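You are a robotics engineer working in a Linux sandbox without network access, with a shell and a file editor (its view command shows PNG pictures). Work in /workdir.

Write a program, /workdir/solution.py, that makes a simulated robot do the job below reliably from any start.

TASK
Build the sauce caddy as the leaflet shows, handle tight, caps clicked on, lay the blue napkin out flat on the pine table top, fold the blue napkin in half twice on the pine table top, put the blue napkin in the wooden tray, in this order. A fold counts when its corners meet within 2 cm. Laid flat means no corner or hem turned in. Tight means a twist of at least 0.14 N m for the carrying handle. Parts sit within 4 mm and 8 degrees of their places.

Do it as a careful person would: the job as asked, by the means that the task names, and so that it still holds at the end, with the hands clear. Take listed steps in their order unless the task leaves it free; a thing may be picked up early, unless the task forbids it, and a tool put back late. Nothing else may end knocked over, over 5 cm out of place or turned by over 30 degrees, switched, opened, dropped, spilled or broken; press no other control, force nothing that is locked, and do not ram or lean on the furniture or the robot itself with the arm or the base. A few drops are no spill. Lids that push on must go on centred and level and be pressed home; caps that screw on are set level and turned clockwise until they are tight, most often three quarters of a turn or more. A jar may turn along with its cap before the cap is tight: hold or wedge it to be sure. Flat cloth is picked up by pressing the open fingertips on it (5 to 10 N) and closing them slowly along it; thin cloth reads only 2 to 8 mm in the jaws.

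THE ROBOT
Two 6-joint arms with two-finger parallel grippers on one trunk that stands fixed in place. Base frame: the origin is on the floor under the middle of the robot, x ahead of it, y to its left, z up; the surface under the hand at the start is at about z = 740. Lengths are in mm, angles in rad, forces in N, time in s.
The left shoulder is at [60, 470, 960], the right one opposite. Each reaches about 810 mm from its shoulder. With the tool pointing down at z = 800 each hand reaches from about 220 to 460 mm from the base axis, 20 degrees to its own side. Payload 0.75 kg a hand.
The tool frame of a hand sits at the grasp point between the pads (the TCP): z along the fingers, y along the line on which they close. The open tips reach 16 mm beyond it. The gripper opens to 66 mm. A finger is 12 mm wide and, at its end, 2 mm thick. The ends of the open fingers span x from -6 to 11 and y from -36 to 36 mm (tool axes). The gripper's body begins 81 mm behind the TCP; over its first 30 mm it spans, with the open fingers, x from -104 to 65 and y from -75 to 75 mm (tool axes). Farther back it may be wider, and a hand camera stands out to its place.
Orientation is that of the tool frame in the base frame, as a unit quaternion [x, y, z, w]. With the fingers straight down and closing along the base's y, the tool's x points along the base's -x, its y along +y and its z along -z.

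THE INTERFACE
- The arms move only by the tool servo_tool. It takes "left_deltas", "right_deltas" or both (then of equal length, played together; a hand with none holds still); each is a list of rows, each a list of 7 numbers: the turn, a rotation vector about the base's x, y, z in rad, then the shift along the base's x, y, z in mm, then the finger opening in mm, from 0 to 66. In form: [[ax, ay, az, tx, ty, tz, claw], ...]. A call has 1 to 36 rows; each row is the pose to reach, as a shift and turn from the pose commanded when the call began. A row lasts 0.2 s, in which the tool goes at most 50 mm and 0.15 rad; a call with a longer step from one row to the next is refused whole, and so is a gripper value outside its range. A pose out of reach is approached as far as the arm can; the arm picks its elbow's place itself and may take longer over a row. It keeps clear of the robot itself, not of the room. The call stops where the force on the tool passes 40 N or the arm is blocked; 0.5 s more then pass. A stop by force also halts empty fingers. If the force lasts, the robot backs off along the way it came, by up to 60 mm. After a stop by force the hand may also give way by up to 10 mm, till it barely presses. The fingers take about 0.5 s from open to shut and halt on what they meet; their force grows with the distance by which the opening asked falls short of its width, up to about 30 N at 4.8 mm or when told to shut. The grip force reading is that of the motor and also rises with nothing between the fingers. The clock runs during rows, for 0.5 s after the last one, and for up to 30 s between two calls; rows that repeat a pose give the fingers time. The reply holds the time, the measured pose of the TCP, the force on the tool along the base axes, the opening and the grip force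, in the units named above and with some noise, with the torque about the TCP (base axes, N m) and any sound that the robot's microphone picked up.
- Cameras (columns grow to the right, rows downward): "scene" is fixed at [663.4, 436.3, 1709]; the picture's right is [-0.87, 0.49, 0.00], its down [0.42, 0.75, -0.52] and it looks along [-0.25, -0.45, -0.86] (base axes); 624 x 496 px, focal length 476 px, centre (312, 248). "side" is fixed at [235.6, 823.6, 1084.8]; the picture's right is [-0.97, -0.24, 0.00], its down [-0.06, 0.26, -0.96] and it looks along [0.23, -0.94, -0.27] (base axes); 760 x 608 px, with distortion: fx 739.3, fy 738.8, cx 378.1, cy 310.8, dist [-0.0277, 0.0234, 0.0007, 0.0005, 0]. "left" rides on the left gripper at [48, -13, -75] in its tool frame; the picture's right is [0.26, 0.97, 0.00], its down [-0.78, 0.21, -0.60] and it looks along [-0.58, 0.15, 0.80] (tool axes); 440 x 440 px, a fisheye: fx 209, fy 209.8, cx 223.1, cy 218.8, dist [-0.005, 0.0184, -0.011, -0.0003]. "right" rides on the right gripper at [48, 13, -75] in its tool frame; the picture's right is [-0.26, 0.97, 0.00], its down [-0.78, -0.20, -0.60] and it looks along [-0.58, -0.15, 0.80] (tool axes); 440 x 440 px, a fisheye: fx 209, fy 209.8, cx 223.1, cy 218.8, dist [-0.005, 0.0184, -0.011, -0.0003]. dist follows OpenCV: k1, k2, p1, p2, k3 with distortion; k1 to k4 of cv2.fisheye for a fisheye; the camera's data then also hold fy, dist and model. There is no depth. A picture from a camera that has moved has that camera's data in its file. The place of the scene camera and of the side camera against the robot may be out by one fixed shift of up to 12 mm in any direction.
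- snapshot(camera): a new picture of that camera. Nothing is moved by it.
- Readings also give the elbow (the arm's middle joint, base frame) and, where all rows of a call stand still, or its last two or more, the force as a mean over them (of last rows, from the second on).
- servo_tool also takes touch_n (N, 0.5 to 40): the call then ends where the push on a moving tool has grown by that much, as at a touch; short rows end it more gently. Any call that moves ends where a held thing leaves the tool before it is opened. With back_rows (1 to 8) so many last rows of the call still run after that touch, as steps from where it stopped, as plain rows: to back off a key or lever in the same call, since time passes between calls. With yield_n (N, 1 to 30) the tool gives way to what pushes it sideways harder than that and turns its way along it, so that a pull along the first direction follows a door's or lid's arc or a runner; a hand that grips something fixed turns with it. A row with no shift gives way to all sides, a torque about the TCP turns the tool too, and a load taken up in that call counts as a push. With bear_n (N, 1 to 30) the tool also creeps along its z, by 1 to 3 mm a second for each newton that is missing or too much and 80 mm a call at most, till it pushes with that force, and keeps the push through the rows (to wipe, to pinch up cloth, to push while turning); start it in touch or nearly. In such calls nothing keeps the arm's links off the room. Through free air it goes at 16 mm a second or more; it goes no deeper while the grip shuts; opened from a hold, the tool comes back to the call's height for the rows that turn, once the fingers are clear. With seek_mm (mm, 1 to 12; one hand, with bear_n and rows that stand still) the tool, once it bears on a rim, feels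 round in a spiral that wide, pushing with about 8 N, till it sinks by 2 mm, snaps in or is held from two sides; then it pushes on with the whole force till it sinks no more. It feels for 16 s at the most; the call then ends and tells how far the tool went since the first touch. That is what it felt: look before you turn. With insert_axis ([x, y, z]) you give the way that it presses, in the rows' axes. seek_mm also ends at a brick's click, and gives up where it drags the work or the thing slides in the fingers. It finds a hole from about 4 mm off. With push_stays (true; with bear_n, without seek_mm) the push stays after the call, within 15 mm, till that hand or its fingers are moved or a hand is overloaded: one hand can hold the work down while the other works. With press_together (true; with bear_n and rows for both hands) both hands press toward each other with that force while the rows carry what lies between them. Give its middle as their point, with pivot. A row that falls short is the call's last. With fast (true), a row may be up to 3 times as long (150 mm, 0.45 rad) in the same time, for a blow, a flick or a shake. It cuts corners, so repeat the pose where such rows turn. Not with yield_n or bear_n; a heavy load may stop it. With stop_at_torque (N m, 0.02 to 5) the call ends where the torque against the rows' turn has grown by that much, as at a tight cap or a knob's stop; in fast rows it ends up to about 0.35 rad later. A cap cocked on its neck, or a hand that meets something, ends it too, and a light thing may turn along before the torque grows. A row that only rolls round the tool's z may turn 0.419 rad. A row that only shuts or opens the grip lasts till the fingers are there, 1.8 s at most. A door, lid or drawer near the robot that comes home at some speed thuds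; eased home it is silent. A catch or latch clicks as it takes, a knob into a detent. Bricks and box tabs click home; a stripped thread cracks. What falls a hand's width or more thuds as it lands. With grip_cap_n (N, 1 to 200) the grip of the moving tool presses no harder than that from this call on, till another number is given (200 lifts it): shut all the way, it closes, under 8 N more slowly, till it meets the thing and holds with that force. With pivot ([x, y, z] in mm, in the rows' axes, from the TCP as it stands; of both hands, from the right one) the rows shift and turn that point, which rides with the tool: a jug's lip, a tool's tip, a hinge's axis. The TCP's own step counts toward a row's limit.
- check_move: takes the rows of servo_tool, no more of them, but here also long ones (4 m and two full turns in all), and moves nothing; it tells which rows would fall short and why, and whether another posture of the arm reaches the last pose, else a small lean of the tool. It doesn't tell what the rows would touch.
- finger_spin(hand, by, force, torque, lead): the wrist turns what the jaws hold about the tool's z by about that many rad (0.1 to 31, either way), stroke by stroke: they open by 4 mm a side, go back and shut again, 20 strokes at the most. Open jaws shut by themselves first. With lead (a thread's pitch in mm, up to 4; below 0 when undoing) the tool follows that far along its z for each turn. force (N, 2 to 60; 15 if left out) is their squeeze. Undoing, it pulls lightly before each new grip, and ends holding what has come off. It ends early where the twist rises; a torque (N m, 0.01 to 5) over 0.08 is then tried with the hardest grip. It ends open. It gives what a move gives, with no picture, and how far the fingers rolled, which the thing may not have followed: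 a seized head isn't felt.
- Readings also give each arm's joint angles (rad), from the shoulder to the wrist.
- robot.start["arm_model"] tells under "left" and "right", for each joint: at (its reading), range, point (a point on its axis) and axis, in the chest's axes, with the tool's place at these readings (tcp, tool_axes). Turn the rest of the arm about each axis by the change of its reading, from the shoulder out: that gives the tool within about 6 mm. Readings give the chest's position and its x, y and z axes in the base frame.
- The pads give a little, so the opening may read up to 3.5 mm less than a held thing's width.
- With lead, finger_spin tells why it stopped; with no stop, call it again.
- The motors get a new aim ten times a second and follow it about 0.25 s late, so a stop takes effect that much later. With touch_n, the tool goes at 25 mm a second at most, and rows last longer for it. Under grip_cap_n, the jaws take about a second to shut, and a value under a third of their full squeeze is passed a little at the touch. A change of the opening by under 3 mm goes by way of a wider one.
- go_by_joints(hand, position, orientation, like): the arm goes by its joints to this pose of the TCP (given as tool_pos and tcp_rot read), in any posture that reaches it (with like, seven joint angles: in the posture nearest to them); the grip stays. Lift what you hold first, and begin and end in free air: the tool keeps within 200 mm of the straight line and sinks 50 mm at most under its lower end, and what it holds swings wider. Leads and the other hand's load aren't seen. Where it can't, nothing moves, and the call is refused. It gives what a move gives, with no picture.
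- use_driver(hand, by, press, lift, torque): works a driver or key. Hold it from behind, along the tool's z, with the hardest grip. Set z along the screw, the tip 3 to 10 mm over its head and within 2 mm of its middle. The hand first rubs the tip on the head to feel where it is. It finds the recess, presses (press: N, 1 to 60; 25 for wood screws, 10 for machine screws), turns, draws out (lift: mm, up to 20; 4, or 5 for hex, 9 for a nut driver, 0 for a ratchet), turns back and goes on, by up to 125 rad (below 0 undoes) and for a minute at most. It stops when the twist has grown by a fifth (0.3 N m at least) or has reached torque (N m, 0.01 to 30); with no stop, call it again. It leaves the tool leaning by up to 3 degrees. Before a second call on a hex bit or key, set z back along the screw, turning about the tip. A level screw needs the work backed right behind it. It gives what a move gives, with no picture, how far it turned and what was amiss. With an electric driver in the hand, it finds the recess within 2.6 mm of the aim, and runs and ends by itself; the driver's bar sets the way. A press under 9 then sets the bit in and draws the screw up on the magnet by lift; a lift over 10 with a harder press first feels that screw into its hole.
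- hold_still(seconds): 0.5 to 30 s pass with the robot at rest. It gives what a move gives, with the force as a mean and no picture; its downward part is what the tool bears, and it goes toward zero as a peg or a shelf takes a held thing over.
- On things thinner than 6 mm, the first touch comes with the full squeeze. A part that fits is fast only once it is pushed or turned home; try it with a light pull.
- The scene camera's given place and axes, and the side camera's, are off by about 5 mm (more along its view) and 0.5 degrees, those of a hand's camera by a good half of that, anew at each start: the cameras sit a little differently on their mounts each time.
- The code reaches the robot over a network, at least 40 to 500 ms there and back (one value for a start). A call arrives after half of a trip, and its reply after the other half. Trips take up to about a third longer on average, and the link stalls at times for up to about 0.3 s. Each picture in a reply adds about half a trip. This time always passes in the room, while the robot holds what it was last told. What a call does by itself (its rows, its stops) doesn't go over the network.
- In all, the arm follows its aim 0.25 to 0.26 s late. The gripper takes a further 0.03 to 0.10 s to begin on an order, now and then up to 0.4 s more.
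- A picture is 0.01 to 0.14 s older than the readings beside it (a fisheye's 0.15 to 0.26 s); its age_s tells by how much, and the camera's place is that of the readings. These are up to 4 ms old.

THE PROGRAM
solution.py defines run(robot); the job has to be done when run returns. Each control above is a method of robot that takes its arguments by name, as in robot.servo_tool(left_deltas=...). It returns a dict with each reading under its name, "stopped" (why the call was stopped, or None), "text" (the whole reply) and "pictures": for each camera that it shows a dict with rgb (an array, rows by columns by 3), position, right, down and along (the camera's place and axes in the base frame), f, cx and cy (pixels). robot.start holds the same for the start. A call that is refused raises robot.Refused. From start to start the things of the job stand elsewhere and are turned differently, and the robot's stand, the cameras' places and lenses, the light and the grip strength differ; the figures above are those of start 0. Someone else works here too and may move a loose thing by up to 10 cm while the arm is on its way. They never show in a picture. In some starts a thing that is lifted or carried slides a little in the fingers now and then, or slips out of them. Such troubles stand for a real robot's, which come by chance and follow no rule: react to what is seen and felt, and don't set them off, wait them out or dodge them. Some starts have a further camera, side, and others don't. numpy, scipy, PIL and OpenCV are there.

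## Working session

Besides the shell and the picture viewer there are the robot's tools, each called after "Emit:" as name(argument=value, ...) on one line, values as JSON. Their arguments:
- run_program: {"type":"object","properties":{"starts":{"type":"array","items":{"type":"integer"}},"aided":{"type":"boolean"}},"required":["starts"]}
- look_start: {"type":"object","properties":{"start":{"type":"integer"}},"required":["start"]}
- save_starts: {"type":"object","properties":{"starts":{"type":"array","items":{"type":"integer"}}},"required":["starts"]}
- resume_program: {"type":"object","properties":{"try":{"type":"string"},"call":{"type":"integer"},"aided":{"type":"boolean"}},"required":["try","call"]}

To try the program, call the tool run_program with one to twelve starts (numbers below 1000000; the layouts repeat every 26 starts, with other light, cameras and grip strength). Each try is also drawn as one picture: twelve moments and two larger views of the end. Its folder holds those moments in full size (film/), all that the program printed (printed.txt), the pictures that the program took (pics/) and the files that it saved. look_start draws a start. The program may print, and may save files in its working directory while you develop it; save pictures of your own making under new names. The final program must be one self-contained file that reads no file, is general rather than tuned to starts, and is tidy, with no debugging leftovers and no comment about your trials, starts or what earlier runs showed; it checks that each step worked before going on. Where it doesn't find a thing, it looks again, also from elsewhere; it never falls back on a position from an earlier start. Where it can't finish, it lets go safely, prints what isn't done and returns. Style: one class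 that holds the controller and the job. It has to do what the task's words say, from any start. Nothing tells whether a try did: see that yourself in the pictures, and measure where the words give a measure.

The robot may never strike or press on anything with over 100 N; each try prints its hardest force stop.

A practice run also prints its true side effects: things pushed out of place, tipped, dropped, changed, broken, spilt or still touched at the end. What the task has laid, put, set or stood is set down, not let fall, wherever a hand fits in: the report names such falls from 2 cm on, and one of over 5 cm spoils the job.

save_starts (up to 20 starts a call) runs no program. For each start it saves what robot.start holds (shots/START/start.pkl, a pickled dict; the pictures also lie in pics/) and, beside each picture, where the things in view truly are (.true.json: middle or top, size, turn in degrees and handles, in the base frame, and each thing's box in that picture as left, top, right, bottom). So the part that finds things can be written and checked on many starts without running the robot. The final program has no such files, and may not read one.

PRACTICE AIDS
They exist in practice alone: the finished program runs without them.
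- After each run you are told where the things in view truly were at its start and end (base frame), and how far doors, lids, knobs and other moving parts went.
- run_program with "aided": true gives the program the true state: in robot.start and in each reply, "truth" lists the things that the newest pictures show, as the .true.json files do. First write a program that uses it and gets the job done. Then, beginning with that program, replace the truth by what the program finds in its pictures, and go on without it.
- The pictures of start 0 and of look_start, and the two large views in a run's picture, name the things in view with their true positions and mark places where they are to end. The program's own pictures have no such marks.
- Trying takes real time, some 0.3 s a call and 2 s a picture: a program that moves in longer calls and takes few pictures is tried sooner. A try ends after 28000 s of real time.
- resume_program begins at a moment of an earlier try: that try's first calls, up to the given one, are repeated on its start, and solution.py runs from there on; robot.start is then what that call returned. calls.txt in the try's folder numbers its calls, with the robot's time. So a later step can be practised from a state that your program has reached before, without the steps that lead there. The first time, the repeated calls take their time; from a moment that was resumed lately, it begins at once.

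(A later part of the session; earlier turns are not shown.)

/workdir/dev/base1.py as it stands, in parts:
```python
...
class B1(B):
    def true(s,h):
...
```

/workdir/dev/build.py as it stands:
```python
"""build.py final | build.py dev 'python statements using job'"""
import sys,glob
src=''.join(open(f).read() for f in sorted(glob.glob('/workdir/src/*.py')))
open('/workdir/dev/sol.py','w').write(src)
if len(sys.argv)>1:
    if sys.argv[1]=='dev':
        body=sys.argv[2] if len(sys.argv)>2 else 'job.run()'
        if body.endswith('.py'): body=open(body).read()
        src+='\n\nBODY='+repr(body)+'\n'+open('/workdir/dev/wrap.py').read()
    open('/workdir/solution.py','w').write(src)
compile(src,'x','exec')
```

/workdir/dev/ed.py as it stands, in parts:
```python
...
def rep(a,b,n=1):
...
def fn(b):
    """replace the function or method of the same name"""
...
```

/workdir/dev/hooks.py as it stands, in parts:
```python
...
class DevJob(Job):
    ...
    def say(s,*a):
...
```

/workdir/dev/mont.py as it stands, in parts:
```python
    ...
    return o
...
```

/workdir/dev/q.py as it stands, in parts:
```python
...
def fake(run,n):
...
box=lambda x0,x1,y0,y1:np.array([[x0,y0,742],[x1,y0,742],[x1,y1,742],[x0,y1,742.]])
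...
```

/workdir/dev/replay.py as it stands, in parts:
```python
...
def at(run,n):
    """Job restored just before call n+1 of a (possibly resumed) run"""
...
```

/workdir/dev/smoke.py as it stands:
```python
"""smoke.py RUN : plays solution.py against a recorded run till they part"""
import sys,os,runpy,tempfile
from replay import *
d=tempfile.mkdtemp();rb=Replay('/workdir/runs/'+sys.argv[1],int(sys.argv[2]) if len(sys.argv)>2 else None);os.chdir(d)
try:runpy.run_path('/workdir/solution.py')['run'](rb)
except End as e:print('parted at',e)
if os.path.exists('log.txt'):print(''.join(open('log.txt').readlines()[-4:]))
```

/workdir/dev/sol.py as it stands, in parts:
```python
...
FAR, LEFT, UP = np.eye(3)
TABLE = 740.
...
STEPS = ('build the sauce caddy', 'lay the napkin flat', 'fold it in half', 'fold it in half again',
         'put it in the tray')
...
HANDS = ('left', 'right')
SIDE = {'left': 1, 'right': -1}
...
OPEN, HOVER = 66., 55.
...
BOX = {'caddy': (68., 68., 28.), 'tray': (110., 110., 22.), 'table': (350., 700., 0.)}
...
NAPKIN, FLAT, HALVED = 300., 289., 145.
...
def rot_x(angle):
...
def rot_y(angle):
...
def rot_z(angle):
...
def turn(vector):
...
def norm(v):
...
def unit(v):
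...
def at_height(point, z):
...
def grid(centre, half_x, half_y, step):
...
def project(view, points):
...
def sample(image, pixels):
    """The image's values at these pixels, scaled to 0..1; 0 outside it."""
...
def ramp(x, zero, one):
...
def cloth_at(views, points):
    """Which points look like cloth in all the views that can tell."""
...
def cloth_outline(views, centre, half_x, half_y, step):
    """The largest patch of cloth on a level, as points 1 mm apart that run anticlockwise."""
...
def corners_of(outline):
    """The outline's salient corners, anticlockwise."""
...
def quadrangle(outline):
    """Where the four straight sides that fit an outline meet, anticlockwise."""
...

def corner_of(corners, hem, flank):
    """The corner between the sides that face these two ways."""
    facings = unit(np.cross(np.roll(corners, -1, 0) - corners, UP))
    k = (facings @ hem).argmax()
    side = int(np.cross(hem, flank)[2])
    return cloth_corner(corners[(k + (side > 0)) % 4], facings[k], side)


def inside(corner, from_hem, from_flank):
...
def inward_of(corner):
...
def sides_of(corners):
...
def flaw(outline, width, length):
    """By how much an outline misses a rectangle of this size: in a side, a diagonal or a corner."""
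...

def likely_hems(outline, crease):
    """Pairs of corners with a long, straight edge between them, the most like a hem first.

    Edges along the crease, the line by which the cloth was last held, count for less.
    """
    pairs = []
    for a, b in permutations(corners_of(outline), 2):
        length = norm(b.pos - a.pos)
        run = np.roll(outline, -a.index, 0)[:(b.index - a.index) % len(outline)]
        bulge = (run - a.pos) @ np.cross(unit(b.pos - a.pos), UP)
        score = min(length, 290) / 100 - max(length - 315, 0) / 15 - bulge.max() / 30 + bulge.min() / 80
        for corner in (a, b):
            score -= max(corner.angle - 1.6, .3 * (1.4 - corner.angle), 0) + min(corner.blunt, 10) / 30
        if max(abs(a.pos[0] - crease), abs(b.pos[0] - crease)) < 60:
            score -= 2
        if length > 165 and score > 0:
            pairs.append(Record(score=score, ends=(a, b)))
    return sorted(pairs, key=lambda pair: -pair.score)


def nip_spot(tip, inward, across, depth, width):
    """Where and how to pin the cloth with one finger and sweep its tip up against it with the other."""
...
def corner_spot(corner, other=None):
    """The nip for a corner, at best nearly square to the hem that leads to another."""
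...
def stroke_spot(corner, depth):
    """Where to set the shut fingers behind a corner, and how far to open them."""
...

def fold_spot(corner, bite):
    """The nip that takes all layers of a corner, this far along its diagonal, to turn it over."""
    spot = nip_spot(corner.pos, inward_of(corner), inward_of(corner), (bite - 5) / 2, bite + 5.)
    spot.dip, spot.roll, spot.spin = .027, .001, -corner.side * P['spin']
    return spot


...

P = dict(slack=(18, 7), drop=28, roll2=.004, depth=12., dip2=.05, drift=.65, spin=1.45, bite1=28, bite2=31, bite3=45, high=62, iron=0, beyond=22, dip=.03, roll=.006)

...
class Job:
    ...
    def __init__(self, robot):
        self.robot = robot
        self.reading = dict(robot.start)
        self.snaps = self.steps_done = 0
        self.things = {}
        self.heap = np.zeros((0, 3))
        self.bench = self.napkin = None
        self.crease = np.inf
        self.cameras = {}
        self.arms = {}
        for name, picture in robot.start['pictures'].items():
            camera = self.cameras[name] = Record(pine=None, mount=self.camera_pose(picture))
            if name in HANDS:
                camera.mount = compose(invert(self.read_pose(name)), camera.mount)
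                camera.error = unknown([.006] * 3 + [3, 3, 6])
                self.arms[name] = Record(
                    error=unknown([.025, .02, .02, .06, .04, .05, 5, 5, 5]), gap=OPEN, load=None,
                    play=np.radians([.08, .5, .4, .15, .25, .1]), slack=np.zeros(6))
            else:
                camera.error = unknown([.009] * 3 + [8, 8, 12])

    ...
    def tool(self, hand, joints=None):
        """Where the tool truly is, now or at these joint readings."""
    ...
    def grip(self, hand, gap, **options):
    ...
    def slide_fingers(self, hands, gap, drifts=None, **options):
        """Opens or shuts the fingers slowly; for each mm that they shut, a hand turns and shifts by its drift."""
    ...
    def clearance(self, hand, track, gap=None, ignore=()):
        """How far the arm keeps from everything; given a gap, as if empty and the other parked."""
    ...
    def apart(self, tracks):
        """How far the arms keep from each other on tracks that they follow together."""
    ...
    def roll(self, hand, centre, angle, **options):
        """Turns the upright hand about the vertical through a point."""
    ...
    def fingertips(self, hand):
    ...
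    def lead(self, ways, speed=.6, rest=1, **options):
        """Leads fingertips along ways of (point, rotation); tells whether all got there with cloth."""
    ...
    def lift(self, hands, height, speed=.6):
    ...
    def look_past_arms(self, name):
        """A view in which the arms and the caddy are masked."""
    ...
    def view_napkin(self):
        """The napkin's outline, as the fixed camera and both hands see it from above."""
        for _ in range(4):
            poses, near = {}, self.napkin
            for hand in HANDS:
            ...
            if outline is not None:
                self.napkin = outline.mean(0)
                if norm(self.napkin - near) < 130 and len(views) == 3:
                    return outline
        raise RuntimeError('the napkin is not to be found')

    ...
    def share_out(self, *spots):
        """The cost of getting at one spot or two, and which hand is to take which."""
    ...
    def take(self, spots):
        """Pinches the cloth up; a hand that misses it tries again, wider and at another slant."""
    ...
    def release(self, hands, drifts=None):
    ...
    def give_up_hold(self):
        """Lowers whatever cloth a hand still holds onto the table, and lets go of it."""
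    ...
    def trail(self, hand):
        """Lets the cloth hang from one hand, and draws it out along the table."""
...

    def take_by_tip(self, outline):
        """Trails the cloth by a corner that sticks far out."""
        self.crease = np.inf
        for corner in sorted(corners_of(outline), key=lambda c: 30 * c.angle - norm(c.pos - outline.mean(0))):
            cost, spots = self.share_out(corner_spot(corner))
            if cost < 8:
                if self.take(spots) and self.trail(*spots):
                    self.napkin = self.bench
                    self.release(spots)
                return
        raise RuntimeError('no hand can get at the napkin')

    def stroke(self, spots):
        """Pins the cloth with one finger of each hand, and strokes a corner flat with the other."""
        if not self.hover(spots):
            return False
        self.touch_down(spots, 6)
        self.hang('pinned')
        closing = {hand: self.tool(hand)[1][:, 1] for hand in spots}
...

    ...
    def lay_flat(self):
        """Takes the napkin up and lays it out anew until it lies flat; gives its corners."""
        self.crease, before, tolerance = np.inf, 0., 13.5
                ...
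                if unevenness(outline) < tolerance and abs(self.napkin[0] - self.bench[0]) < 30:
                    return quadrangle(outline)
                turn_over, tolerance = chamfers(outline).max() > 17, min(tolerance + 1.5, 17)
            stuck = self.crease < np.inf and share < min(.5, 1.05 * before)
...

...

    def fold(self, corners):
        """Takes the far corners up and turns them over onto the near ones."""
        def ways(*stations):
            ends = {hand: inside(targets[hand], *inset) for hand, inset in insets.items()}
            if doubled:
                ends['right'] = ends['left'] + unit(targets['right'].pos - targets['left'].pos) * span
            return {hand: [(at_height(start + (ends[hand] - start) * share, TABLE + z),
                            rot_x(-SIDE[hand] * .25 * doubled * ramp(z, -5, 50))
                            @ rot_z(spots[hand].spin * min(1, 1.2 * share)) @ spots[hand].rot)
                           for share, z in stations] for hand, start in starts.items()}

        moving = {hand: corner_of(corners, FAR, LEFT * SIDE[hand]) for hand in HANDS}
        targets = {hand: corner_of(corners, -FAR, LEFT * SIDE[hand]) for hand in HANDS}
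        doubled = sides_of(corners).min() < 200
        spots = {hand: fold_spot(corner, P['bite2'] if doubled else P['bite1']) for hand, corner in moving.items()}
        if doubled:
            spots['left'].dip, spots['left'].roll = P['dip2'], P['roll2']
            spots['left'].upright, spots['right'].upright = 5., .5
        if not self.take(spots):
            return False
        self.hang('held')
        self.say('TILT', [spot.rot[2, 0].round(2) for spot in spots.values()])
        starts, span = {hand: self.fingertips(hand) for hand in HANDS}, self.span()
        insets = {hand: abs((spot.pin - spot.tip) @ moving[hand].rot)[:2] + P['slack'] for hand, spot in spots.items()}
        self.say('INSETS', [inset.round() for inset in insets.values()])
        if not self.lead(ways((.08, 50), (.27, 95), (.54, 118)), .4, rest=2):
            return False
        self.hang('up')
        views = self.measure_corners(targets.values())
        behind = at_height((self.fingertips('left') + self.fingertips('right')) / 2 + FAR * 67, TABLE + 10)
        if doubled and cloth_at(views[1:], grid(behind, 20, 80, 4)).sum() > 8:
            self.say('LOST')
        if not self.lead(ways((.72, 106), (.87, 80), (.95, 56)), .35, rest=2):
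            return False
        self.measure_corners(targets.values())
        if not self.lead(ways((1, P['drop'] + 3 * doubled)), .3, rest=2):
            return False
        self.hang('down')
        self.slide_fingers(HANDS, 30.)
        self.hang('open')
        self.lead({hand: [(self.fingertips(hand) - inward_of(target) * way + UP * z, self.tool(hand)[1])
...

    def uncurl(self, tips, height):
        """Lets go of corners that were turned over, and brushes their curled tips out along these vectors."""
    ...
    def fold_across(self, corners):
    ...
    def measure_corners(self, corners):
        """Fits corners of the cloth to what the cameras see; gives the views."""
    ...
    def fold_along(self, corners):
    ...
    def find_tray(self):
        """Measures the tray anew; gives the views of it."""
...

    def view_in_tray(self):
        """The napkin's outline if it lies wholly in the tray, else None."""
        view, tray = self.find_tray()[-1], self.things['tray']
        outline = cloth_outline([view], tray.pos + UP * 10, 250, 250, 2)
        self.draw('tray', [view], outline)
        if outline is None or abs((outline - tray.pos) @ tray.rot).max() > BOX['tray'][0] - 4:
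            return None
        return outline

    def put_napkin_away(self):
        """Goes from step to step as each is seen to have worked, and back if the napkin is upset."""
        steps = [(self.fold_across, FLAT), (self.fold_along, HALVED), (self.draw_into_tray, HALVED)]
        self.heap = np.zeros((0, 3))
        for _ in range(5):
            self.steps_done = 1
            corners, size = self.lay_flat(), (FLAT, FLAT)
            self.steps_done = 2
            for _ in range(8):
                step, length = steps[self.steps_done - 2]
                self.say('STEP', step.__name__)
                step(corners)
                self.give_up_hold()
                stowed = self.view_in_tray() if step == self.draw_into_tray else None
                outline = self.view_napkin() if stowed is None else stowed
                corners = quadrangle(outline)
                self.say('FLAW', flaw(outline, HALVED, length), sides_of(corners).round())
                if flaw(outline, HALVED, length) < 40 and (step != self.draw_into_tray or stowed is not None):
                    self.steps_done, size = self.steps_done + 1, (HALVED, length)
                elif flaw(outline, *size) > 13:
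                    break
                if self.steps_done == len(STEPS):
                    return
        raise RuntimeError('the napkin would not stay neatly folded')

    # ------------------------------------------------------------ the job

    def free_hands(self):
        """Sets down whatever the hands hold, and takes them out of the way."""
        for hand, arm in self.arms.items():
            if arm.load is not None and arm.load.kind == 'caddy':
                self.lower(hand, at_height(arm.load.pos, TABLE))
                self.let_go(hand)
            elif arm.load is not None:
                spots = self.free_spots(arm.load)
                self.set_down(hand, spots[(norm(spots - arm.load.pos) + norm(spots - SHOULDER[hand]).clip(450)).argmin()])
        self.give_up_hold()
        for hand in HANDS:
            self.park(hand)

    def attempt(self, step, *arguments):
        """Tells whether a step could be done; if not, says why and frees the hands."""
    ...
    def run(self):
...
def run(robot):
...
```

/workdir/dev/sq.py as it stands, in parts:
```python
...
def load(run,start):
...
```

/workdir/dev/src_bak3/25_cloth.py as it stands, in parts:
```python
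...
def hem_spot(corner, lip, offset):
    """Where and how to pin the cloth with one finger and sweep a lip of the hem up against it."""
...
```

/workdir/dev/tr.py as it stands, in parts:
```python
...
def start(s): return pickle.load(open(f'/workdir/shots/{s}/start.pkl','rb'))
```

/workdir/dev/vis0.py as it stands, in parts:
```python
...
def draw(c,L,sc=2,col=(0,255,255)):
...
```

```bash
cd /workdir/dev; cat ed.py; cat q2.py; cat cx.py; cat traced.txt
```

```text
import glob
def rep(a,b,n=1):
    fs=[f for f in glob.glob('/workdir/src/*.py') if a in open(f).read()]
    assert len(fs)==1,(fs,a[:80]);s=open(fs[0]).read();assert n==0 or s.count(a)==n,(s.count(a),a[:80])
    open(fs[0],'w').write(s.replace(a,b))
def span(a,z,b):
    """replace from the start of a up to (not including) z"""
    fs=[f for f in glob.glob('/workdir/src/*.py') if a in open(f).read()]
    assert len(fs)==1,(fs,a[:80]);s=open(fs[0]).read();assert s.count(a)==1,a
    i=s.index(a);k=len(s) if z is None else s.index(z,i+len(a))
    open(fs[0],'w').write(s[:i]+b+s[k:])
def fn(b):
    """replace the function or method of the same name"""
    import re
    m=re.search(r'^( *)def (\w+)\(',b,re.M);ind,name=m.groups();a=f'\n{ind}def {name}('
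    fs=[f for f in glob.glob('/workdir/src/*.py') if a in open(f).read()];assert len(fs)==1,(fs,name)
    s=open(fs[0]).read();i=s.index(a)+1
    e=re.search(r'\n\n+(?= {0,%d}\S)|\n*\Z'%len(ind),s[i:])
    open(fs[0],'w').write(s[:i]+b.strip('\n')+s[i+e.start():])
from q import *
import sol
sol.cloth_at=lambda *a:np.zeros(1)
def F(n):
    j=fake('079_start8',n);j.measure_corners=lambda c:[0,0,0]
    ap=j.follow
    def f(tr,*a,**k):
        if len(tr)==2:print('      min apart',round(j.apart(tr)),end=' ')
        return ap(tr,*a,**k)
    j.follow=f;return j
j=F(220);j.swivel(box(275,420,-165,125))
for x,y in((270,142),(250,132),(285,150)):
    j=F(233);print(j.fold_along(box(x,x+290,y-145,y)))
for p in ((380,-355),(613,-305),(500,-500),(377,-480)):
    j=F(262);j.things['tray'].pos=np.array([*p,740.]);print(j.draw_into_tray(box(270,415,-3,142)))

route way_up examine pick set_down look_at fit lower locate seated pinch spread trail hover fold take_by_tip give_up_hold make_room free_hands swivel take
 smooth_hem
```

```bash
cd /workdir/dev; cat q.py; cat > e.py <<'E'
from ed import *
rep('''def likely_hems(''','''def rumples(views, corners):
    """How dark the lines of shadow within a four-sided cloth are; a part that has fallen back casts them."""
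    points = grid(at_height(corners.mean(0), TABLE + 6), 170, 170, 1).reshape(341, 341, 3)
    inner = ((points[..., None, :] - corners) * facings_of(corners)).sum(-1).max(-1) < -22
    darkest = 0.
    for view in views:
        pixels = project(view, points)
        light = cv2.GaussianBlur(np.log(sample(view.smooth, pixels)[..., 1:].sum(-1) + .03), (0, 0), 1)
        lines = cv2.morphologyEx(light, cv2.MORPH_BLACKHAT, cv2.getStructuringElement(cv2.MORPH_ELLIPSE, (17, 17)))
        cloth = cv2.erode(sample(view.real, pixels) * sample(view.maps['blue'], pixels), np.ones((13, 13))) > .5
        darkest = max(darkest, np.sort(lines * (cloth & inner), None)[-60])
    return darkest


def likely_hems(''')
rep('''def corner_of(corners, hem, flank):
    """The corner between the sides that face these two ways."""
    facings = unit(np.cross(np.roll(corners, -1, 0) - corners, UP))
''','''def facings_of(corners):
    return unit(np.cross(np.roll(corners, -1, 0) - corners, UP))


def corner_of(corners, hem, flank):
    """The corner between the sides that face these two ways."""
    facings = facings_of(corners)
''')
rep('''def fold_spot(''','''def hem_spot(corner):
    """Where to set the shut fingers to stroke a whole hem out that has fallen back."""
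    spot = stroke_spot(corner, 90)
    spot.pos, spot.across = inside(corner, 88, 24), -corner.rot[:, 0]
    return spot


def fold_spot(''')
rep('''                self.napkin = outline.mean(0)
                if norm''','''                self.napkin, self.rumples = outline.mean(0), rumples(views[-2:], quadrangle(outline))
                if norm''')
rep('''        self.crease = np.inf
        self.cameras''','''        self.crease, self.rumples = np.inf, 0.
        self.cameras''')
fn('''
    def fold(self, corners):
        """Takes the far corners up and turns them over onto the near ones."""
        def ways(*stations):
            ends = {hand: inside(targets[hand], *inset) for hand, inset in insets.items()}
            if doubled:
                ends['right'] = ends['left'] + unit(targets['right'].pos - targets['left'].pos) * span
            return {hand: [(at_height(start + (ends[hand] - start) * share, TABLE + z),
                            turn(np.cross(inward_of(targets[hand]), UP) * P['tilt'] * ramp(share, .5, .95))
                            @ rot_x(-SIDE[hand] * .25 * doubled * ramp(z, -5, 50))
                            @ rot_z(spots[hand].spin * min(1, 1.2 * share)) @ spots[hand].rot)
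                           for share, z in stations] for hand, start in starts.items()}

        moving = {hand: corner_of(corners, FAR, LEFT * SIDE[hand]) for hand in HANDS}
        targets = {hand: corner_of(corners, -FAR, LEFT * SIDE[hand]) for hand in HANDS}
        doubled = sides_of(corners).min() < 200
        spots = {hand: fold_spot(corner, P['bite2'] if doubled else P['bite1']) for hand, corner in moving.items()}
        if doubled:
            spots['left'].dip, spots['left'].roll = P['dip2'], P['roll2']
            spots['left'].upright, spots['right'].upright = 5., .5
        if not self.take(spots):
            return False
        self.hang('held')
        if doubled and self.layer_left_lying('left', spots['left']):
            self.uncurl({hand: -spot.inward * 15 for hand, spot in spots.items()}, 9)
            return False
        self.say('TILT', [spot.rot[2, 0].round(2) for spot in spots.values()])
        starts, span = {hand: self.fingertips(hand) for hand in HANDS}, self.span()
        insets = {hand: abs((spot.pin - spot.tip) @ moving[hand].rot)[:2] + P['slack2' if doubled else 'slack'] for hand, spot in spots.items()}
        self.say('INSETS', [inset.round() for inset in insets.values()])
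        if not self.lead(ways((.08, 50), (.27, 95), (.54, 118)), .4, rest=2):
            return False
        self.hang('up')
        views = self.measure_corners(targets.values())
        behind = at_height((self.fingertips('left') + self.fingertips('right')) / 2 + FAR * 67, TABLE + 10)
        if doubled and cloth_at(views[1:], grid(behind, 20, 80, 4)).sum() > 8:
            self.say('LOST')
            self.grip('right', OPEN)
            return False
        if not self.lead(ways((.72, 106), (.87, 80), (.95, P['drop'] + 16)), .35, rest=2):
            return False
        self.measure_corners(targets.values())
        if not self.lead(ways((1, P['drop'] + 3 * doubled)), .3, rest=2):
            return False
        self.hang('down')
        self.slide_fingers(HANDS, 30.)
        self.hang('open')
        self.lead({hand: [(self.fingertips(hand) - inward_of(target) * way + UP * z, self.tool(hand)[1])
                          for way, z in ((25, 0), (35, 50))] for hand, target in targets.items()}, .4)
        self.hang('wiped')
        self.stroke_out({hand: stroke_spot(targets[hand], 46) for hand in HANDS[:1 if doubled else 2]})
        self.hang('off')
        self.napkin = corners.mean(0) - FAR * HALVED / 2
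        return True

    def layer_left_lying(self, hand, spot):
        """Tells whether there is still cloth where the corner lay that the hand has just taken up."""
        self.lift([hand], 20, .4)
        patch = at_height(spot.tip + spot.inward * 8, TABLE + 3) + grid(np.zeros(3), 10, 10, 2)
        view = self.look_past_arms(hand)
        self.say('LYING', cloth_at([view], patch).mean(), spot.tip.round().tolist(), spot.inward.round(2).tolist())
        self.hang('lying')
        return cloth_at([view], patch).mean() > P['lying']

    def stroke_out(self, spots):
        """Strokes the cloth at the spots, with both hands at once where they have room."""
        places = [spot.pos for spot in spots.values()]
        together = norm(places[0] - places[-1]) > 180
        for group in [spots] if together else [{hand: spot} for hand, spot in spots.items()]:
            if self.stroke(group):
                self.lift(group, 80)

    def mend(self, corners):
        """Strokes the upper layer of a fold out toward the near hem, and into its corners."""
        near = {hand: corner_of(corners, -FAR, LEFT * SIDE[hand]) for hand in HANDS}
        self.stroke_out({hand: hem_spot(corner) for hand, corner in near.items()})
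        self.hang('brushed')
        self.stroke_out({hand: stroke_spot(near[hand], 52) for hand in HANDS[::-1]})
        self.hang('mended')
''')
span('''    def take_by_tip(''','''    def stroke(''','''    def take_by_tip(self, outline):
        """Trails the cloth by a corner that sticks far out."""
        self.crease = np.inf
        for corner in sorted(corners_of(outline), key=lambda c: 30 * c.angle - norm(c.pos - outline.mean(0))):
            if self.shake_out(corner_spot(corner)):
                return
        raise RuntimeError('no hand can get at the napkin')

    def shake_out(self, spot):
        """Trails the cloth by a spot; tells whether a hand could get at that."""
        cost, spots = self.share_out(spot)
        if cost < 8 and self.take(spots) and self.trail(*spots):
            self.napkin = self.bench
            self.release(spots)
        self.give_up_hold()
        return cost < 8

''')
fn('''
    def view_in_tray(self):
        """The napkin's outline if it lies wholly in the tray, else None."""
        view, tray = self.find_tray()[-1], self.things['tray']
        outline = cloth_outline([view], tray.pos + UP * 10, 250, 250, 2)
        self.draw('tray', [view], outline)
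        if outline is None or abs((outline - tray.pos) @ tray.rot).max() > BOX['tray'][0] - 4:
            return None
        self.rumples = rumples([view], quadrangle(outline))
        return outline

    def untidiness(self, outline, width, length):
        """How far the cloth that was just seen is from a smooth rectangle; under 1 it is neat."""
        self.say('UNTIDY', round(flaw(outline, width, length), 1), round(self.rumples, 2), sides_of(quadrangle(outline)).round())
        return max(flaw(outline, width, length) / 13, self.rumples / .24)
''')
fn('''
    def put_napkin_away(self):
        """Goes from step to step as each is seen to have worked, and back if the napkin is upset."""
        self.heap = np.zeros((0, 3))
        for tolerance in (1, 1, 1.2, 1.5, 3):
            self.steps_done = 1
            outline = self.lay_flat()
            self.steps_done = 2
            outline = self.fold_and_stow(outline, tolerance)
            if self.steps_done == len(STEPS):
                return
            if flaw(outline, HALVED, FLAT) < 45 or flaw(outline, HALVED, HALVED) < 45:
                corner = corner_of(quadrangle(outline), -FAR, LEFT)
                self.shake_out(nip_spot(corner.pos, inward_of(corner), inward_of(corner), 40, 30.))
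        raise RuntimeError('the napkin would not stay neatly folded')

    def fold_and_stow(self, outline, tolerance):
        """Does the steps from the flat napkin on, for as long as it stays neat; gives its outline then."""
        steps = [(self.fold_across, FLAT), (self.fold_along, HALVED), (self.draw_into_tray, HALVED)]
        size = (FLAT, FLAT)
        for _ in range(9):
            step, length = steps[self.steps_done - 2]
            self.say('STEP', step.__name__)
            done = step(quadrangle(outline))
            self.give_up_hold()
            stowed = self.view_in_tray() if step == self.draw_into_tray else None
            if stowed is not None:
                self.steps_done += self.untidiness(stowed, *size) < 2 * tolerance
                return stowed
            outline = self.view_napkin()
            if done and step != self.draw_into_tray:
                if self.untidiness(outline, HALVED, length) > 1 and flaw(outline, HALVED, length) < 40:
                    self.mend(quadrangle(outline))
                    outline = self.view_napkin()
                size = (HALVED, length)
            if self.untidiness(outline, *size) > tolerance * (1 if done else 1.3):
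                break
            self.steps_done += done and step != self.draw_into_tray
        return outline
''')
rep('''                    return quadrangle(outline)
                turn_over''','''                    return outline
                turn_over''')
rep("until it lies flat; gives its corners.","until it lies flat; gives its outline.")
rep("P = dict(slack=(18, 7), drop=28, roll2=.004, depth=12., dip2=.05,","P = dict(lying=.45, tilt=0., slack=(18, 8), slack2=(18, -7), drop=40, roll2=.004, depth=12., dip2=.06,")
E
python3 e.py; python3 build.py; cat > q3.py <<'E'
from q import *
import sol
sol.cloth_at=lambda *a:np.zeros(1)
def F(n):
    j=fake('079_start8',n);j.measure_corners=lambda c:[0,0,0];j.look_past_arms=lambda n:0
    ap=j.follow
    def f(tr,*a,**k):
        print('      apart',round(min(999,j.apart(tr))),'clear',[int(j.clearance(h,t,30.).min()) for h,t in tr.items()],end=' ')
        return ap(tr,*a,**k)
    j.follow=f;return j
P['tilt']=.55
j=F(220);print(j.fold_across(box(250,540,-165,125)))
j=F(233);print(j.fold_along(box(250,540,-13,132)))
j.mend(box(250,395,-13,132))
E
python3 q3.py
```

```text
from replay import *
# dry run of the new steps with a kinematic fake robot
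class Fake:
    class Refused(Exception):pass
    def __init__(s,j):s.j=j;s.n=0;s.pic={}
    def servo_tool(s,**k):
        r={'text':'','stopped':None,'t':s.j.reading['t']+1};s.n+=1
        for h in HANDS:
            if h+'_deltas' in k:
                row=np.array(k[h+'_deltas'][-1]);p,R=s.j.read_pose(h);p=p+row[3:6];R=turn(row[:3])@R
                if k.get('insert_axis')==[0,0,-1]:p[2]-=s.j.fingertips(h)[2]+row[5]-741
                q=inverse(h,p,R,s.j.joints(h)[3])
                if not within_limits(q):print('LIMIT',h,q.round(2),p.round())
                r.update({h+'_tool_pos':p,h+'_tcp_rot':Rotation.from_matrix(R).as_quat(),h+'_finger_gap':max(row[6],2.),h+'_joint angles':[q[0],q[1],0,*q[2:]],h+'_moment':[0,0,0]})
        return r
def fake(run,n):
    j=at(run,n);j.robot=Fake(j);j.logfile='/dev/null';j.aim=lambda s:True;j.measure_corners=lambda c:1.;j.find_tray=lambda:0
    j.hang=lambda t:print(t,j.fingertips('left').round(),j.fingertips('right').round(),j.tool('left')[1][:,2].round(2),j.tool('right')[1][:,2].round(2),'apart',j.apart({h:[j.joints(h)] for h in HANDS}).round(),'clear',[j.clearance(h,[j.joints(h)],5.).round() for h in HANDS])
    return j
box=lambda x0,x1,y0,y1:np.array([[x0,y0,742],[x1,y0,742],[x1,y1,742],[x0,y1,742.]])
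if __name__=='__main__':
    j=fake('079_start8',168);print(j.fold_across(box(275,565,-165,125)))
    j=fake('079_start8',220);j.swivel(box(300,445,-220,70));j=fake('079_start8',233);print(j.fold_along(box(275,565,-92,52)))
    for p in ((380,-355),(613,-305),(500,-500),(377,-480)):
        j=fake('079_start8',262);j.things['tray'].pos=np.array([*p,740.]);print(j.carry_to_tray(box(345,480,-85,60)))
      apart 105 clear [109, 118]       apart 105 clear [75, 75]       apart 999 clear [37]       apart 999 clear [37]       apart 999 clear [37]       apart 999 clear [37]       apart 999 clear [37]       apart 93 clear [29, 29] held [521. 100. 768.] [ 526. -143.  778.] [ 0.08 -0.16 -0.98] [ 0.09  0.16 -0.98] apart 93.0 clear [array([58.]), array([67.])]
      apart 29 clear [56, 66] up [389. 102. 847.] [ 391. -141.  850.] [ 0.   -0.15 -0.99] [ 0.    0.16 -0.99] apart 31.0 clear [array([124.]), array([132.])]
      apart 31 clear [48, 45]       apart 156 clear [29, 28] down [292.  92. 791.] [ 286. -138.  780.] [ 0.26 -0.48 -0.83] [ 0.25  0.47 -0.85] apart 157.0 clear [array([38.]), array([28.])]
open [292.  92. 791.] [ 286. -138.  780.] [ 0.26 -0.48 -0.83] [ 0.25  0.47 -0.85] apart 157.0 clear [array([38.]), array([28.])]
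      apart 157 clear [18, 11] wiped [267. 117. 839.] [ 264. -161.  836.] [ 0.26 -0.48 -0.84] [ 0.27  0.48 -0.83] apart 206.0 clear [array([30.]), array([25.])]
      apart 91 clear [29, 25] LIMIT right [ 0.91  0.3   1.86 -3.02 -0.95 -1.57] [ 291. -140.  866.]
LIMIT right [ 0.91  0.3   1.86 -3.02 -0.96 -1.57] [ 290. -139.  866.]
      apart 88 clear [47, 75] LIMIT right [ 0.93  0.45  1.89 -3.   -0.82 -1.62] [ 281. -142.  796.]
      apart 999 clear [27]       apart 999 clear [27]       apart 999 clear [24]       apart 999 clear [27]       apart 999 clear [37] LIMIT right [ 0.91  0.55  1.86 -2.98 -0.77 -1.63] [ 288. -140.  763.]
      apart 999 clear [37] LIMIT right [ 0.92  0.55  1.87 -2.98 -0.77 -1.63] [ 281. -141.  761.]
      apart 999 clear [36] LIMIT right [ 0.91  0.55  1.87 -2.98 -0.77 -1.63] [ 287. -140.  763.]
      apart 999 clear [37] LIMIT right [ 0.92  0.55  1.87 -2.98 -0.77 -1.63] [ 281. -141.  760.]
LIMIT right [ 0.92  0.57  1.87 -2.98 -0.76 -1.63] [ 281. -141.  754.]
pinned [278.  96. 741.] [ 279. -133.  741.] [-0.03  0.04 -1.  ] [-0.13  0.08 -0.99] apart 89.0 clear [array([21.]), array([30.])]
LIMIT right [ 0.94  0.49  2.02 -2.96 -0.68 -1.64] [ 256. -166.  754.]
      apart 134 clear [-1, 29] LIMIT right [ 0.94  0.28  1.99 -3.01 -0.91 -1.56] [ 260. -165.  839.]
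off [257. 116. 833.] [ 256. -156.  827.] [-0.01  0.01 -1.  ] [-0.12  0.09 -0.99] apart 132.0 clear [array([67.]), array([72.])]
True
      apart 44 clear [104, 133]       apart 45 clear [71, 66]       apart 999 clear [37]       apart 999 clear [37]       apart 999 clear [37]       apart 999 clear [34]       apart 999 clear [28]       apart 999 clear [28]       apart 999 clear [28]       apart 999 clear [23]       apart 30 clear [27, 16] held [518. 106. 766.] [518.  13. 763.] [-0.02 -0.26 -0.96] [ 0.43  0.5  -0.75] apart 31.0 clear [array([54.]), array([39.])]
      apart 999 clear [51] lying [519. 106. 788.] [518.  13. 763.] [-0.02 -0.26 -0.96] [ 0.43  0.5  -0.75] apart 39.0 clear [array([75.]), array([39.])]
      apart 39 clear [64, 38] up [389. 113. 847.] [394.  14. 853.] [-0.03 -0.39 -0.92] [-0.07  0.82 -0.57] apart 55.0 clear [array([115.]), array([113.])]
      apart 55 clear [48, 41] LIMIT right [0.84 0.77 1.82 1.75 0.85 3.02] [282.   3. 780.]
      apart 58 clear [32, 25] LIMIT right [0.87 0.72 1.84 1.77 0.83 3.  ] [277.   8. 797.]
down [292. 112. 794.] [292.  23. 796.] [ 0.21 -0.65 -0.73] [-0.19  0.88 -0.45] apart 53.0 clear [array([41.]), array([44.])]
LIMIT right [0.87 0.72 1.84 1.77 0.83 3.  ] [277.   8. 797.]
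open [292. 112. 794.] [292.  23. 796.] [ 0.21 -0.65 -0.73] [-0.19  0.88 -0.45] apart 53.0 clear [array([41.]), array([44.])]
      apart 53 clear [24, 41] LIMIT right [0.87 0.52 2.02 1.75 0.82 3.04] [251. -18. 844.]
wiped [266. 138. 842.] [266.  -4. 843.] [ 0.21 -0.64 -0.74] [-0.19  0.87 -0.45] apart 105.0 clear [array([27.]), array([63.])]
      apart 999 clear [62]       apart 999 clear [27]       apart 999 clear [47]       apart 999 clear [27]       apart 999 clear [27]       apart 999 clear [24]       apart 999 clear [27] pinned [280. 102. 741.] [ 286. -603. 1038.] [-0.02  0.04 -1.  ] [ 0.02  0.   -1.  ] apart 570.0 clear [array([23.]), array([203.])]
      apart 999 clear [0] off [258. 122. 833.] [ 286. -603. 1038.] [-0.01  0.01 -1.  ] [ 0.02  0.   -1.  ] apart 531.0 clear [array([67.]), array([203.])]
True
      apart 999 clear [58]       apart 999 clear [74]       apart 999 clear [36]       apart 999 clear [36] pinned [337. 108. 741.] [ 286. -603. 1038.] [-0.06  0.   -1.  ] [ 0.02  0.   -1.  ] apart 565.0 clear [array([31.]), array([203.])]
      apart 999 clear [29]       apart 999 clear [92]       apart 999 clear [132]       apart 999 clear [75]       apart 999 clear [36]       apart 999 clear [36]       apart 999 clear [36]       apart 999 clear [30] pinned [ 283.  604. 1035.] [340.  14. 741.] [-0.   -0.02 -1.  ] [-0.05  0.02 -1.  ] apart 456.0 clear [array([210.]), array([31.])]
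      apart 999 clear [29] brushed [ 283.  604. 1035.] [298.  12. 822.] [-0.   -0.02 -1.  ] [-0.05  0.01 -1.  ] apart 425.0 clear [array([210.]), array([87.])]
      apart 999 clear [87]       apart 999 clear [50]       apart 999 clear [32]       apart 999 clear [32] pinned [ 283.  604. 1035.] [287.  23. 741.] [-0.   -0.02 -1.  ] [-0.03 -0.03 -1.  ] apart 471.0 clear [array([210.]), array([30.])]
      apart 999 clear [4]       apart 999 clear [59]       apart 999 clear [91]       apart 999 clear [50]       apart 999 clear [32] pinned [288.  94. 741.] [ 282. -604. 1030.] [-0.02  0.02 -1.  ] [ 0.01  0.03 -1.  ] apart 567.0 clear [array([31.]), array([199.])]
      apart 999 clear [4] mended [261. 120. 829.] [ 282. -604. 1030.] [-0.01  0.01 -1.  ] [ 0.01  0.03 -1.  ] apart 532.0 clear [array([69.]), array([199.])]
```

```bash
cd /workdir/dev; cat > e.py <<'E'
from ed import *
rep("turn(np.cross(inward_of(targets[hand]), UP) * P['tilt'] * ramp(share, .5, .95))","rot_y(-P['tilt'] * ramp(share, .5, .95))")
E
python3 e.py; python3 build.py; sed -i 's/^j.mend.*//; s/=.55/=.45/' q3.py; sed -i "s/'clear',\[j.clearance(h,\[j.joints(h)\],5.).round() for h in HANDS\])/'clear',[int(j.clearance(h,[j.joints(h)],5.)[0]) for h in HANDS],[j.joints(h)[3:] for h in HANDS])/" q.py; python3 q3.py | sed 's/  *apart 999 clear \[[0-9]*\]//g'
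```

```text
      apart 105 clear [109, 118]       apart 105 clear [75, 75]       apart 93 clear [29, 29] held [521. 100. 768.] [ 526. -143.  778.] [ 0.08 -0.16 -0.98] [ 0.09  0.16 -0.98] apart 93.0 clear [57, 66] [array([ 0.07,  1.07, -0.18]), array([ 0.04,  1.  , -0.24])]
      apart 22 clear [56, 66] up [389. 102. 847.] [ 391. -141.  850.] [ 0.01 -0.12 -0.99] [ 0.01  0.12 -0.99] apart 21.0 clear [124, 132] [array([ 0.06,  1.06, -0.96]), array([ 0.04,  1.  , -1.05])]
      apart 21 clear [30, 28]       apart 45 clear [10, 8] down [292.  91. 791.] [ 287. -137.  784.] [ 0.34 -0.12 -0.93] [ 0.33  0.11 -0.94] apart 45.0 clear [20, 12] [array([-0.52,  0.58, -0.71]), array([-0.61,  0.49, -0.69])]
open [292.  91. 791.] [ 287. -137.  784.] [ 0.34 -0.12 -0.93] [ 0.33  0.11 -0.94] apart 45.0 clear [20, 12] [array([-0.52,  0.58, -0.71]), array([-0.61,  0.49, -0.69])]
      apart 45 clear [11, 6] wiped [267. 114. 842.] [ 263. -160.  837.] [ 0.34 -0.13 -0.93] [ 0.33  0.12 -0.94] apart 94.0 clear [44, 39] [array([-0.47,  0.67, -0.75]), array([-0.53,  0.6 , -0.76])]
      apart 70 clear [44, 39]       apart 91 clear [47, 75] pinned [277.  96. 741.] [ 279. -134.  741.] [-0.03  0.04 -1.  ] [-0.13  0.08 -0.99] apart 88.0 clear [21, 30] [array([-0.01,  0.87, -1.32]), array([0.16, 0.75, 1.51])]
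      apart 132 clear [-1, 29] off [256. 115. 833.] [ 257. -156.  828.] [-0.01  0.01 -1.  ] [-0.12  0.09 -0.99] apart 131.0 clear [65, 73] [array([-0.02,  1.  , -1.29]), array([0.13, 0.9 , 1.58])]
True
      apart 44 clear [104, 133]       apart 45 clear [71, 66]       apart 30 clear [27, 16] held [518. 106. 766.] [518.  13. 763.] [-0.02 -0.26 -0.96] [ 0.43  0.5  -0.75] apart 31.0 clear [53, 39] [array([ 0.23,  1.1 , -0.29]), array([ 0.06,  0.28, -0.07])]
 lying [519. 106. 788.] [518.  13. 763.] [-0.02 -0.26 -0.96] [ 0.43  0.5  -0.75] apart 39.0 clear [75, 39] [array([ 0.23,  1.13, -0.28]), array([ 0.06,  0.28, -0.07])]
      apart 39 clear [64, 38] up [390. 115. 847.] [394.  14. 854.] [-0.02 -0.35 -0.94] [-0.07  0.8  -0.6 ] apart 44.0 clear [114, 116] [array([ 0.36,  0.86, -1.27]), array([ 1.19,  0.73, -1.95])]
      apart 44 clear [39, 60]       apart 45 clear [22, 46] down [292. 112. 794.] [291.  22. 794.] [ 0.3  -0.31 -0.9 ] [-0.09  0.66 -0.75] apart 40.0 clear [32, 65] [array([-0.45,  0.27, -0.87]), array([ 1.12,  0.5 , -2.49])]
open [292. 112. 794.] [291.  22. 794.] [ 0.3  -0.31 -0.9 ] [-0.09  0.66 -0.75] apart 40.0 clear [32, 65] [array([-0.45,  0.27, -0.87]), array([ 1.12,  0.5 , -2.49])]
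      apart 40 clear [17, 55] wiped [268. 133. 846.] [265.  -4. 842.] [ 0.3  -0.32 -0.9 ] [-0.09  0.66 -0.75] apart 88.0 clear [42, 58] [array([-0.35,  0.38, -0.95]), array([ 1.05,  0.51, -2.4 ])]
 pinned [279. 101. 741.] [ 285. -603. 1036.] [-0.03  0.03 -1.  ] [ 0.02  0.01 -1.  ] apart 569.0 clear [23, 201] [array([-0.02,  0.85, -1.33]), array([-0.04,  1.52, -0.22])]
 off [257. 122. 832.] [ 285. -603. 1036.] [-0.01  0.01 -1.  ] [ 0.02  0.01 -1.  ] apart 532.0 clear [66, 201] [array([-0.02,  0.98, -1.3 ]), array([-0.04,  1.52, -0.22])]
True
```

```bash
cd /workdir/dev; python3 - <<'E'
import json,pickle
for s in range(26):
    j=json.load(open(f'/workdir/shots/{s}/pics/000_scene.true.json'));j=j if isinstance(j,list) else j['things']
    g=lambda n:[( [int(x) for x in t['centre'][:2]],t.get('yaw')) for t in j if n in t['name']]
    st=pickle.load(open(f'/workdir/shots/{s}/start.pkl','rb'))
    print(s,'side' in st['pictures'],'tab',g('pine')[0][0],'tray',g('tray'),'leaf',g('leaf'),'nap',g('napkin'),'cad',g('sauce caddy'))
E
```

```text
Traceback (most recent call last):
  File "<stdin>", line 6, in <module>
  File "<stdin>", line 4, in <lambda>
KeyError: 'centre'
```

```bash
cd /workdir/dev; cat > lay.py <<'E'
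import json,pickle
for s in range(26):
    j=json.load(open(f'/workdir/shots/{s}/pics/000_scene.true.json'));j=j if isinstance(j,list) else j['things']
    g=lambda n:[( *[int(x) for x in t.get('centre',t.get('top'))[:2]],t.get('yaw')) for t in j if n in t['name']]
    st=pickle.load(open(f'/workdir/shots/{s}/start.pkl','rb'))
    print(s,'side' in st['pictures'],'tab',g('pine'),'tray',g('tray'),'leaf',g('leaf'),'nap',g('napkin'),'cad',g('sauce caddy'))
E
python3 lay.py 2>&1 | tail -27
```

```text
0 True tab [(590, -100, 90.0)] tray [(413, -430, -114.0), (413, -430, -114.0)] leaf [] nap [(478, -108, None)] cad [(406, 265, -23.0)]
1 True tab [(590, -200, 90.0)] tray [(406, -464, -87.0), (406, -464, -87.0)] leaf [] nap [(463, -177, None)] cad [(386, 11, -73.0)]
2 True tab [(540, -100, 90.0)] tray [(471, -493, 88.0), (471, -493, 88.0)] leaf [(746, -103, -88.0)] nap [(418, -34, None)] cad [(417, 157, -75.0)]
3 True tab [(590, -100, 90.0)] tray [(409, -366, -95.0), (409, -366, -95.0)] leaf [] nap [(456, -154, None)] cad [(422, 313, 151.0)]
4 True tab [(540, -50, 90.0)] tray [(435, -369, -105.0)] leaf [] nap [(427, -75, None)] cad [(366, 435, -13.0)]
5 True tab [(540, -50, 90.0)] tray [(548, -399, 69.0)] leaf [(736, 10, -88.0)] nap [(454, -26, None)] cad [(414, 178, 87.0)]
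6 True tab [(590, 0, 90.0)] tray [(535, -458, 94.0)] leaf [] nap [(461, 52, None)] cad [(332, 147, 0.0)]
7 True tab [(590, -100, 90.0)] tray [(466, -341, -83.0), (466, -341, -83.0)] leaf [] nap [(470, -106, None)] cad [(416, 333, 137.0)]
8 True tab [(590, 0, 90.0)] tray [(377, -354, -91.0), (377, -354, -91.0)] leaf [] nap [(447, -52, None)] cad [(387, 189, 14.0)]
9 True tab [(590, -100, 90.0)] tray [(450, -498, -87.0)] leaf [] nap [(476, -123, None)] cad [(368, 109, 120.0)]
10 True tab [(540, -50, 90.0)] tray [(575, -419, -48.0)] leaf [(705, 43, -94.0)] nap [(373, -81, None)] cad [(329, 269, 88.0)]
11 True tab [(590, -100, 90.0)] tray [(378, -429, -90.0), (378, -429, -90.0)] leaf [] nap [(507, -166, None)] cad [(378, 71, 1.0)]
12 True tab [(590, -100, 90.0)] tray [(399, -343, -6.0), (399, -343, -6.0)] leaf [(770, -80, -91.0)] nap [(478, -90, None)] cad [(385, 264, 43.0)]
13 True tab [(590, -50, 90.0)] tray [(425, -433, -80.0)] leaf [] nap [(449, -38, None)] cad [(387, 182, -30.0)]
14 True tab [(590, 0, 90.0)] tray [(474, -403, -86.0)] leaf [] nap [(485, -38, None)] cad [(391, 381, 90.0)]
15 True tab [] tray [(405, -315, 49.0), (405, -315, 49.0)] leaf [(765, 161, -92.0)] nap [(477, 109, None)] cad [(383, 394, 91.0)]
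16 True tab [(590, -100, 90.0)] tray [(456, -428, -122.0)] leaf [] nap [(473, -130, None)] cad [(363, 178, -6.0)]
17 True tab [(590, -50, 90.0)] tray [(548, -403, 157.0), (548, -403, 157.0)] leaf [] nap [(466, -13, None)] cad [(441, 328, -90.0)]
18 True tab [(540, -150, 90.0)] tray [(613, -490, -71.0)] leaf [(716, -53, -88.0)] nap [(428, -140, None)] cad [(338, 195, -87.0)]
19 True tab [(590, 0, 90.0)] tray [(409, -306, -89.0), (409, -306, -89.0)] leaf [(790, 184, -91.0)] nap [(482, 42, None)] cad [(386, 328, -64.0)]
20 True tab [(540, 100, 90.0)] tray [(420, -124, -78.0), (420, -124, -78.0)] leaf [(732, 272, -90.0)] nap [(383, 47, None)] cad [(339, 420, -105.0)]
21 True tab [(590, -50, 90.0)] tray [(387, -413, -91.0)] leaf [] nap [(478, -1, None)] cad [(356, 178, 96.0)]
22 True tab [(590, 0, 90.0)] tray [(601, -428, -164.0)] leaf [] nap [(480, 43, None)] cad [(391, 423, 109.0)]
23 True tab [(590, 0, 90.0)] tray [(450, -473, 173.0)] leaf [] nap [(449, 5, None)] cad [(380, 206, 80.0)]
24 True tab [(590, 0, 90.0)] tray [(514, -374, -80.0)] leaf [] nap [(417, -35, None)] cad [(392, 395, -31.0)]
25 True tab [(590, -100, 90.0)] tray [(463, -465, -117.0), (463, -465, -117.0)] leaf [] nap [(459, -74, None)] cad [(371, 106, 35.0)]
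```

```bash
cd /workdir/dev; cat > full.py <<'E'
def limit(T):
    view=job.view_napkin
    def v():
        o=view()
        if job.reading['t']>T:raise KeyError('time')
        return o
    job.view_napkin=v
limit(1380)
def build():
    t=job.things['tray'].pos
    key='A' if norm(np.array([(406,-464),(435,-369),(575,-419),(409,-306),(463,-465),(420,-124)])-t[:2]).min()<15 else 'B'
    P.update(dict(A=dict(drop=40,tilt=.4,slack=(18,8),slack2=(18,-7)),B=dict(drop=50,tilt=0,slack=(22,8),slack2=(22,-7)))[key]);job.say('VAR',key)
    job.attempt(DevJob.build_caddy,job)
job.build_caddy=build
job.run()
E
echo " mend shake_out" >> traced.txt; python3 build.py dev full.py; python3 smoke.py 056_start8 | tail -3; cat > q4.py <<'E'
from replay import *
j=at('093_start242',282-1);j.reading
j=at('093_start242',283);j.swing_to=lambda *a,**k:0
o=j.view_napkin();print(j.rumples,j.untidiness(o,145,145))
E
python3 q4.py | tail -3
```

```text
27 t38 > pick (right,handle,0.30)
30 t63   measure handle [ 526.1 -262.   740. ] d [0.2 0.5 0. ] axis [-0.  0.] share 0.85 [T [523.0, -261.0] z[740.0, 882.0] tilt 0 yaw -173.0]

286 t663    area 144 [(415, -7, 89, 8), (426, 136, 77, 6), (285, 140, 85, 4), (272, -4, 88, 4)]
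286 t663 UNTIDY 10.1 0.48 [142. 141. 141. 151.]
0.479385 1.9974375
```

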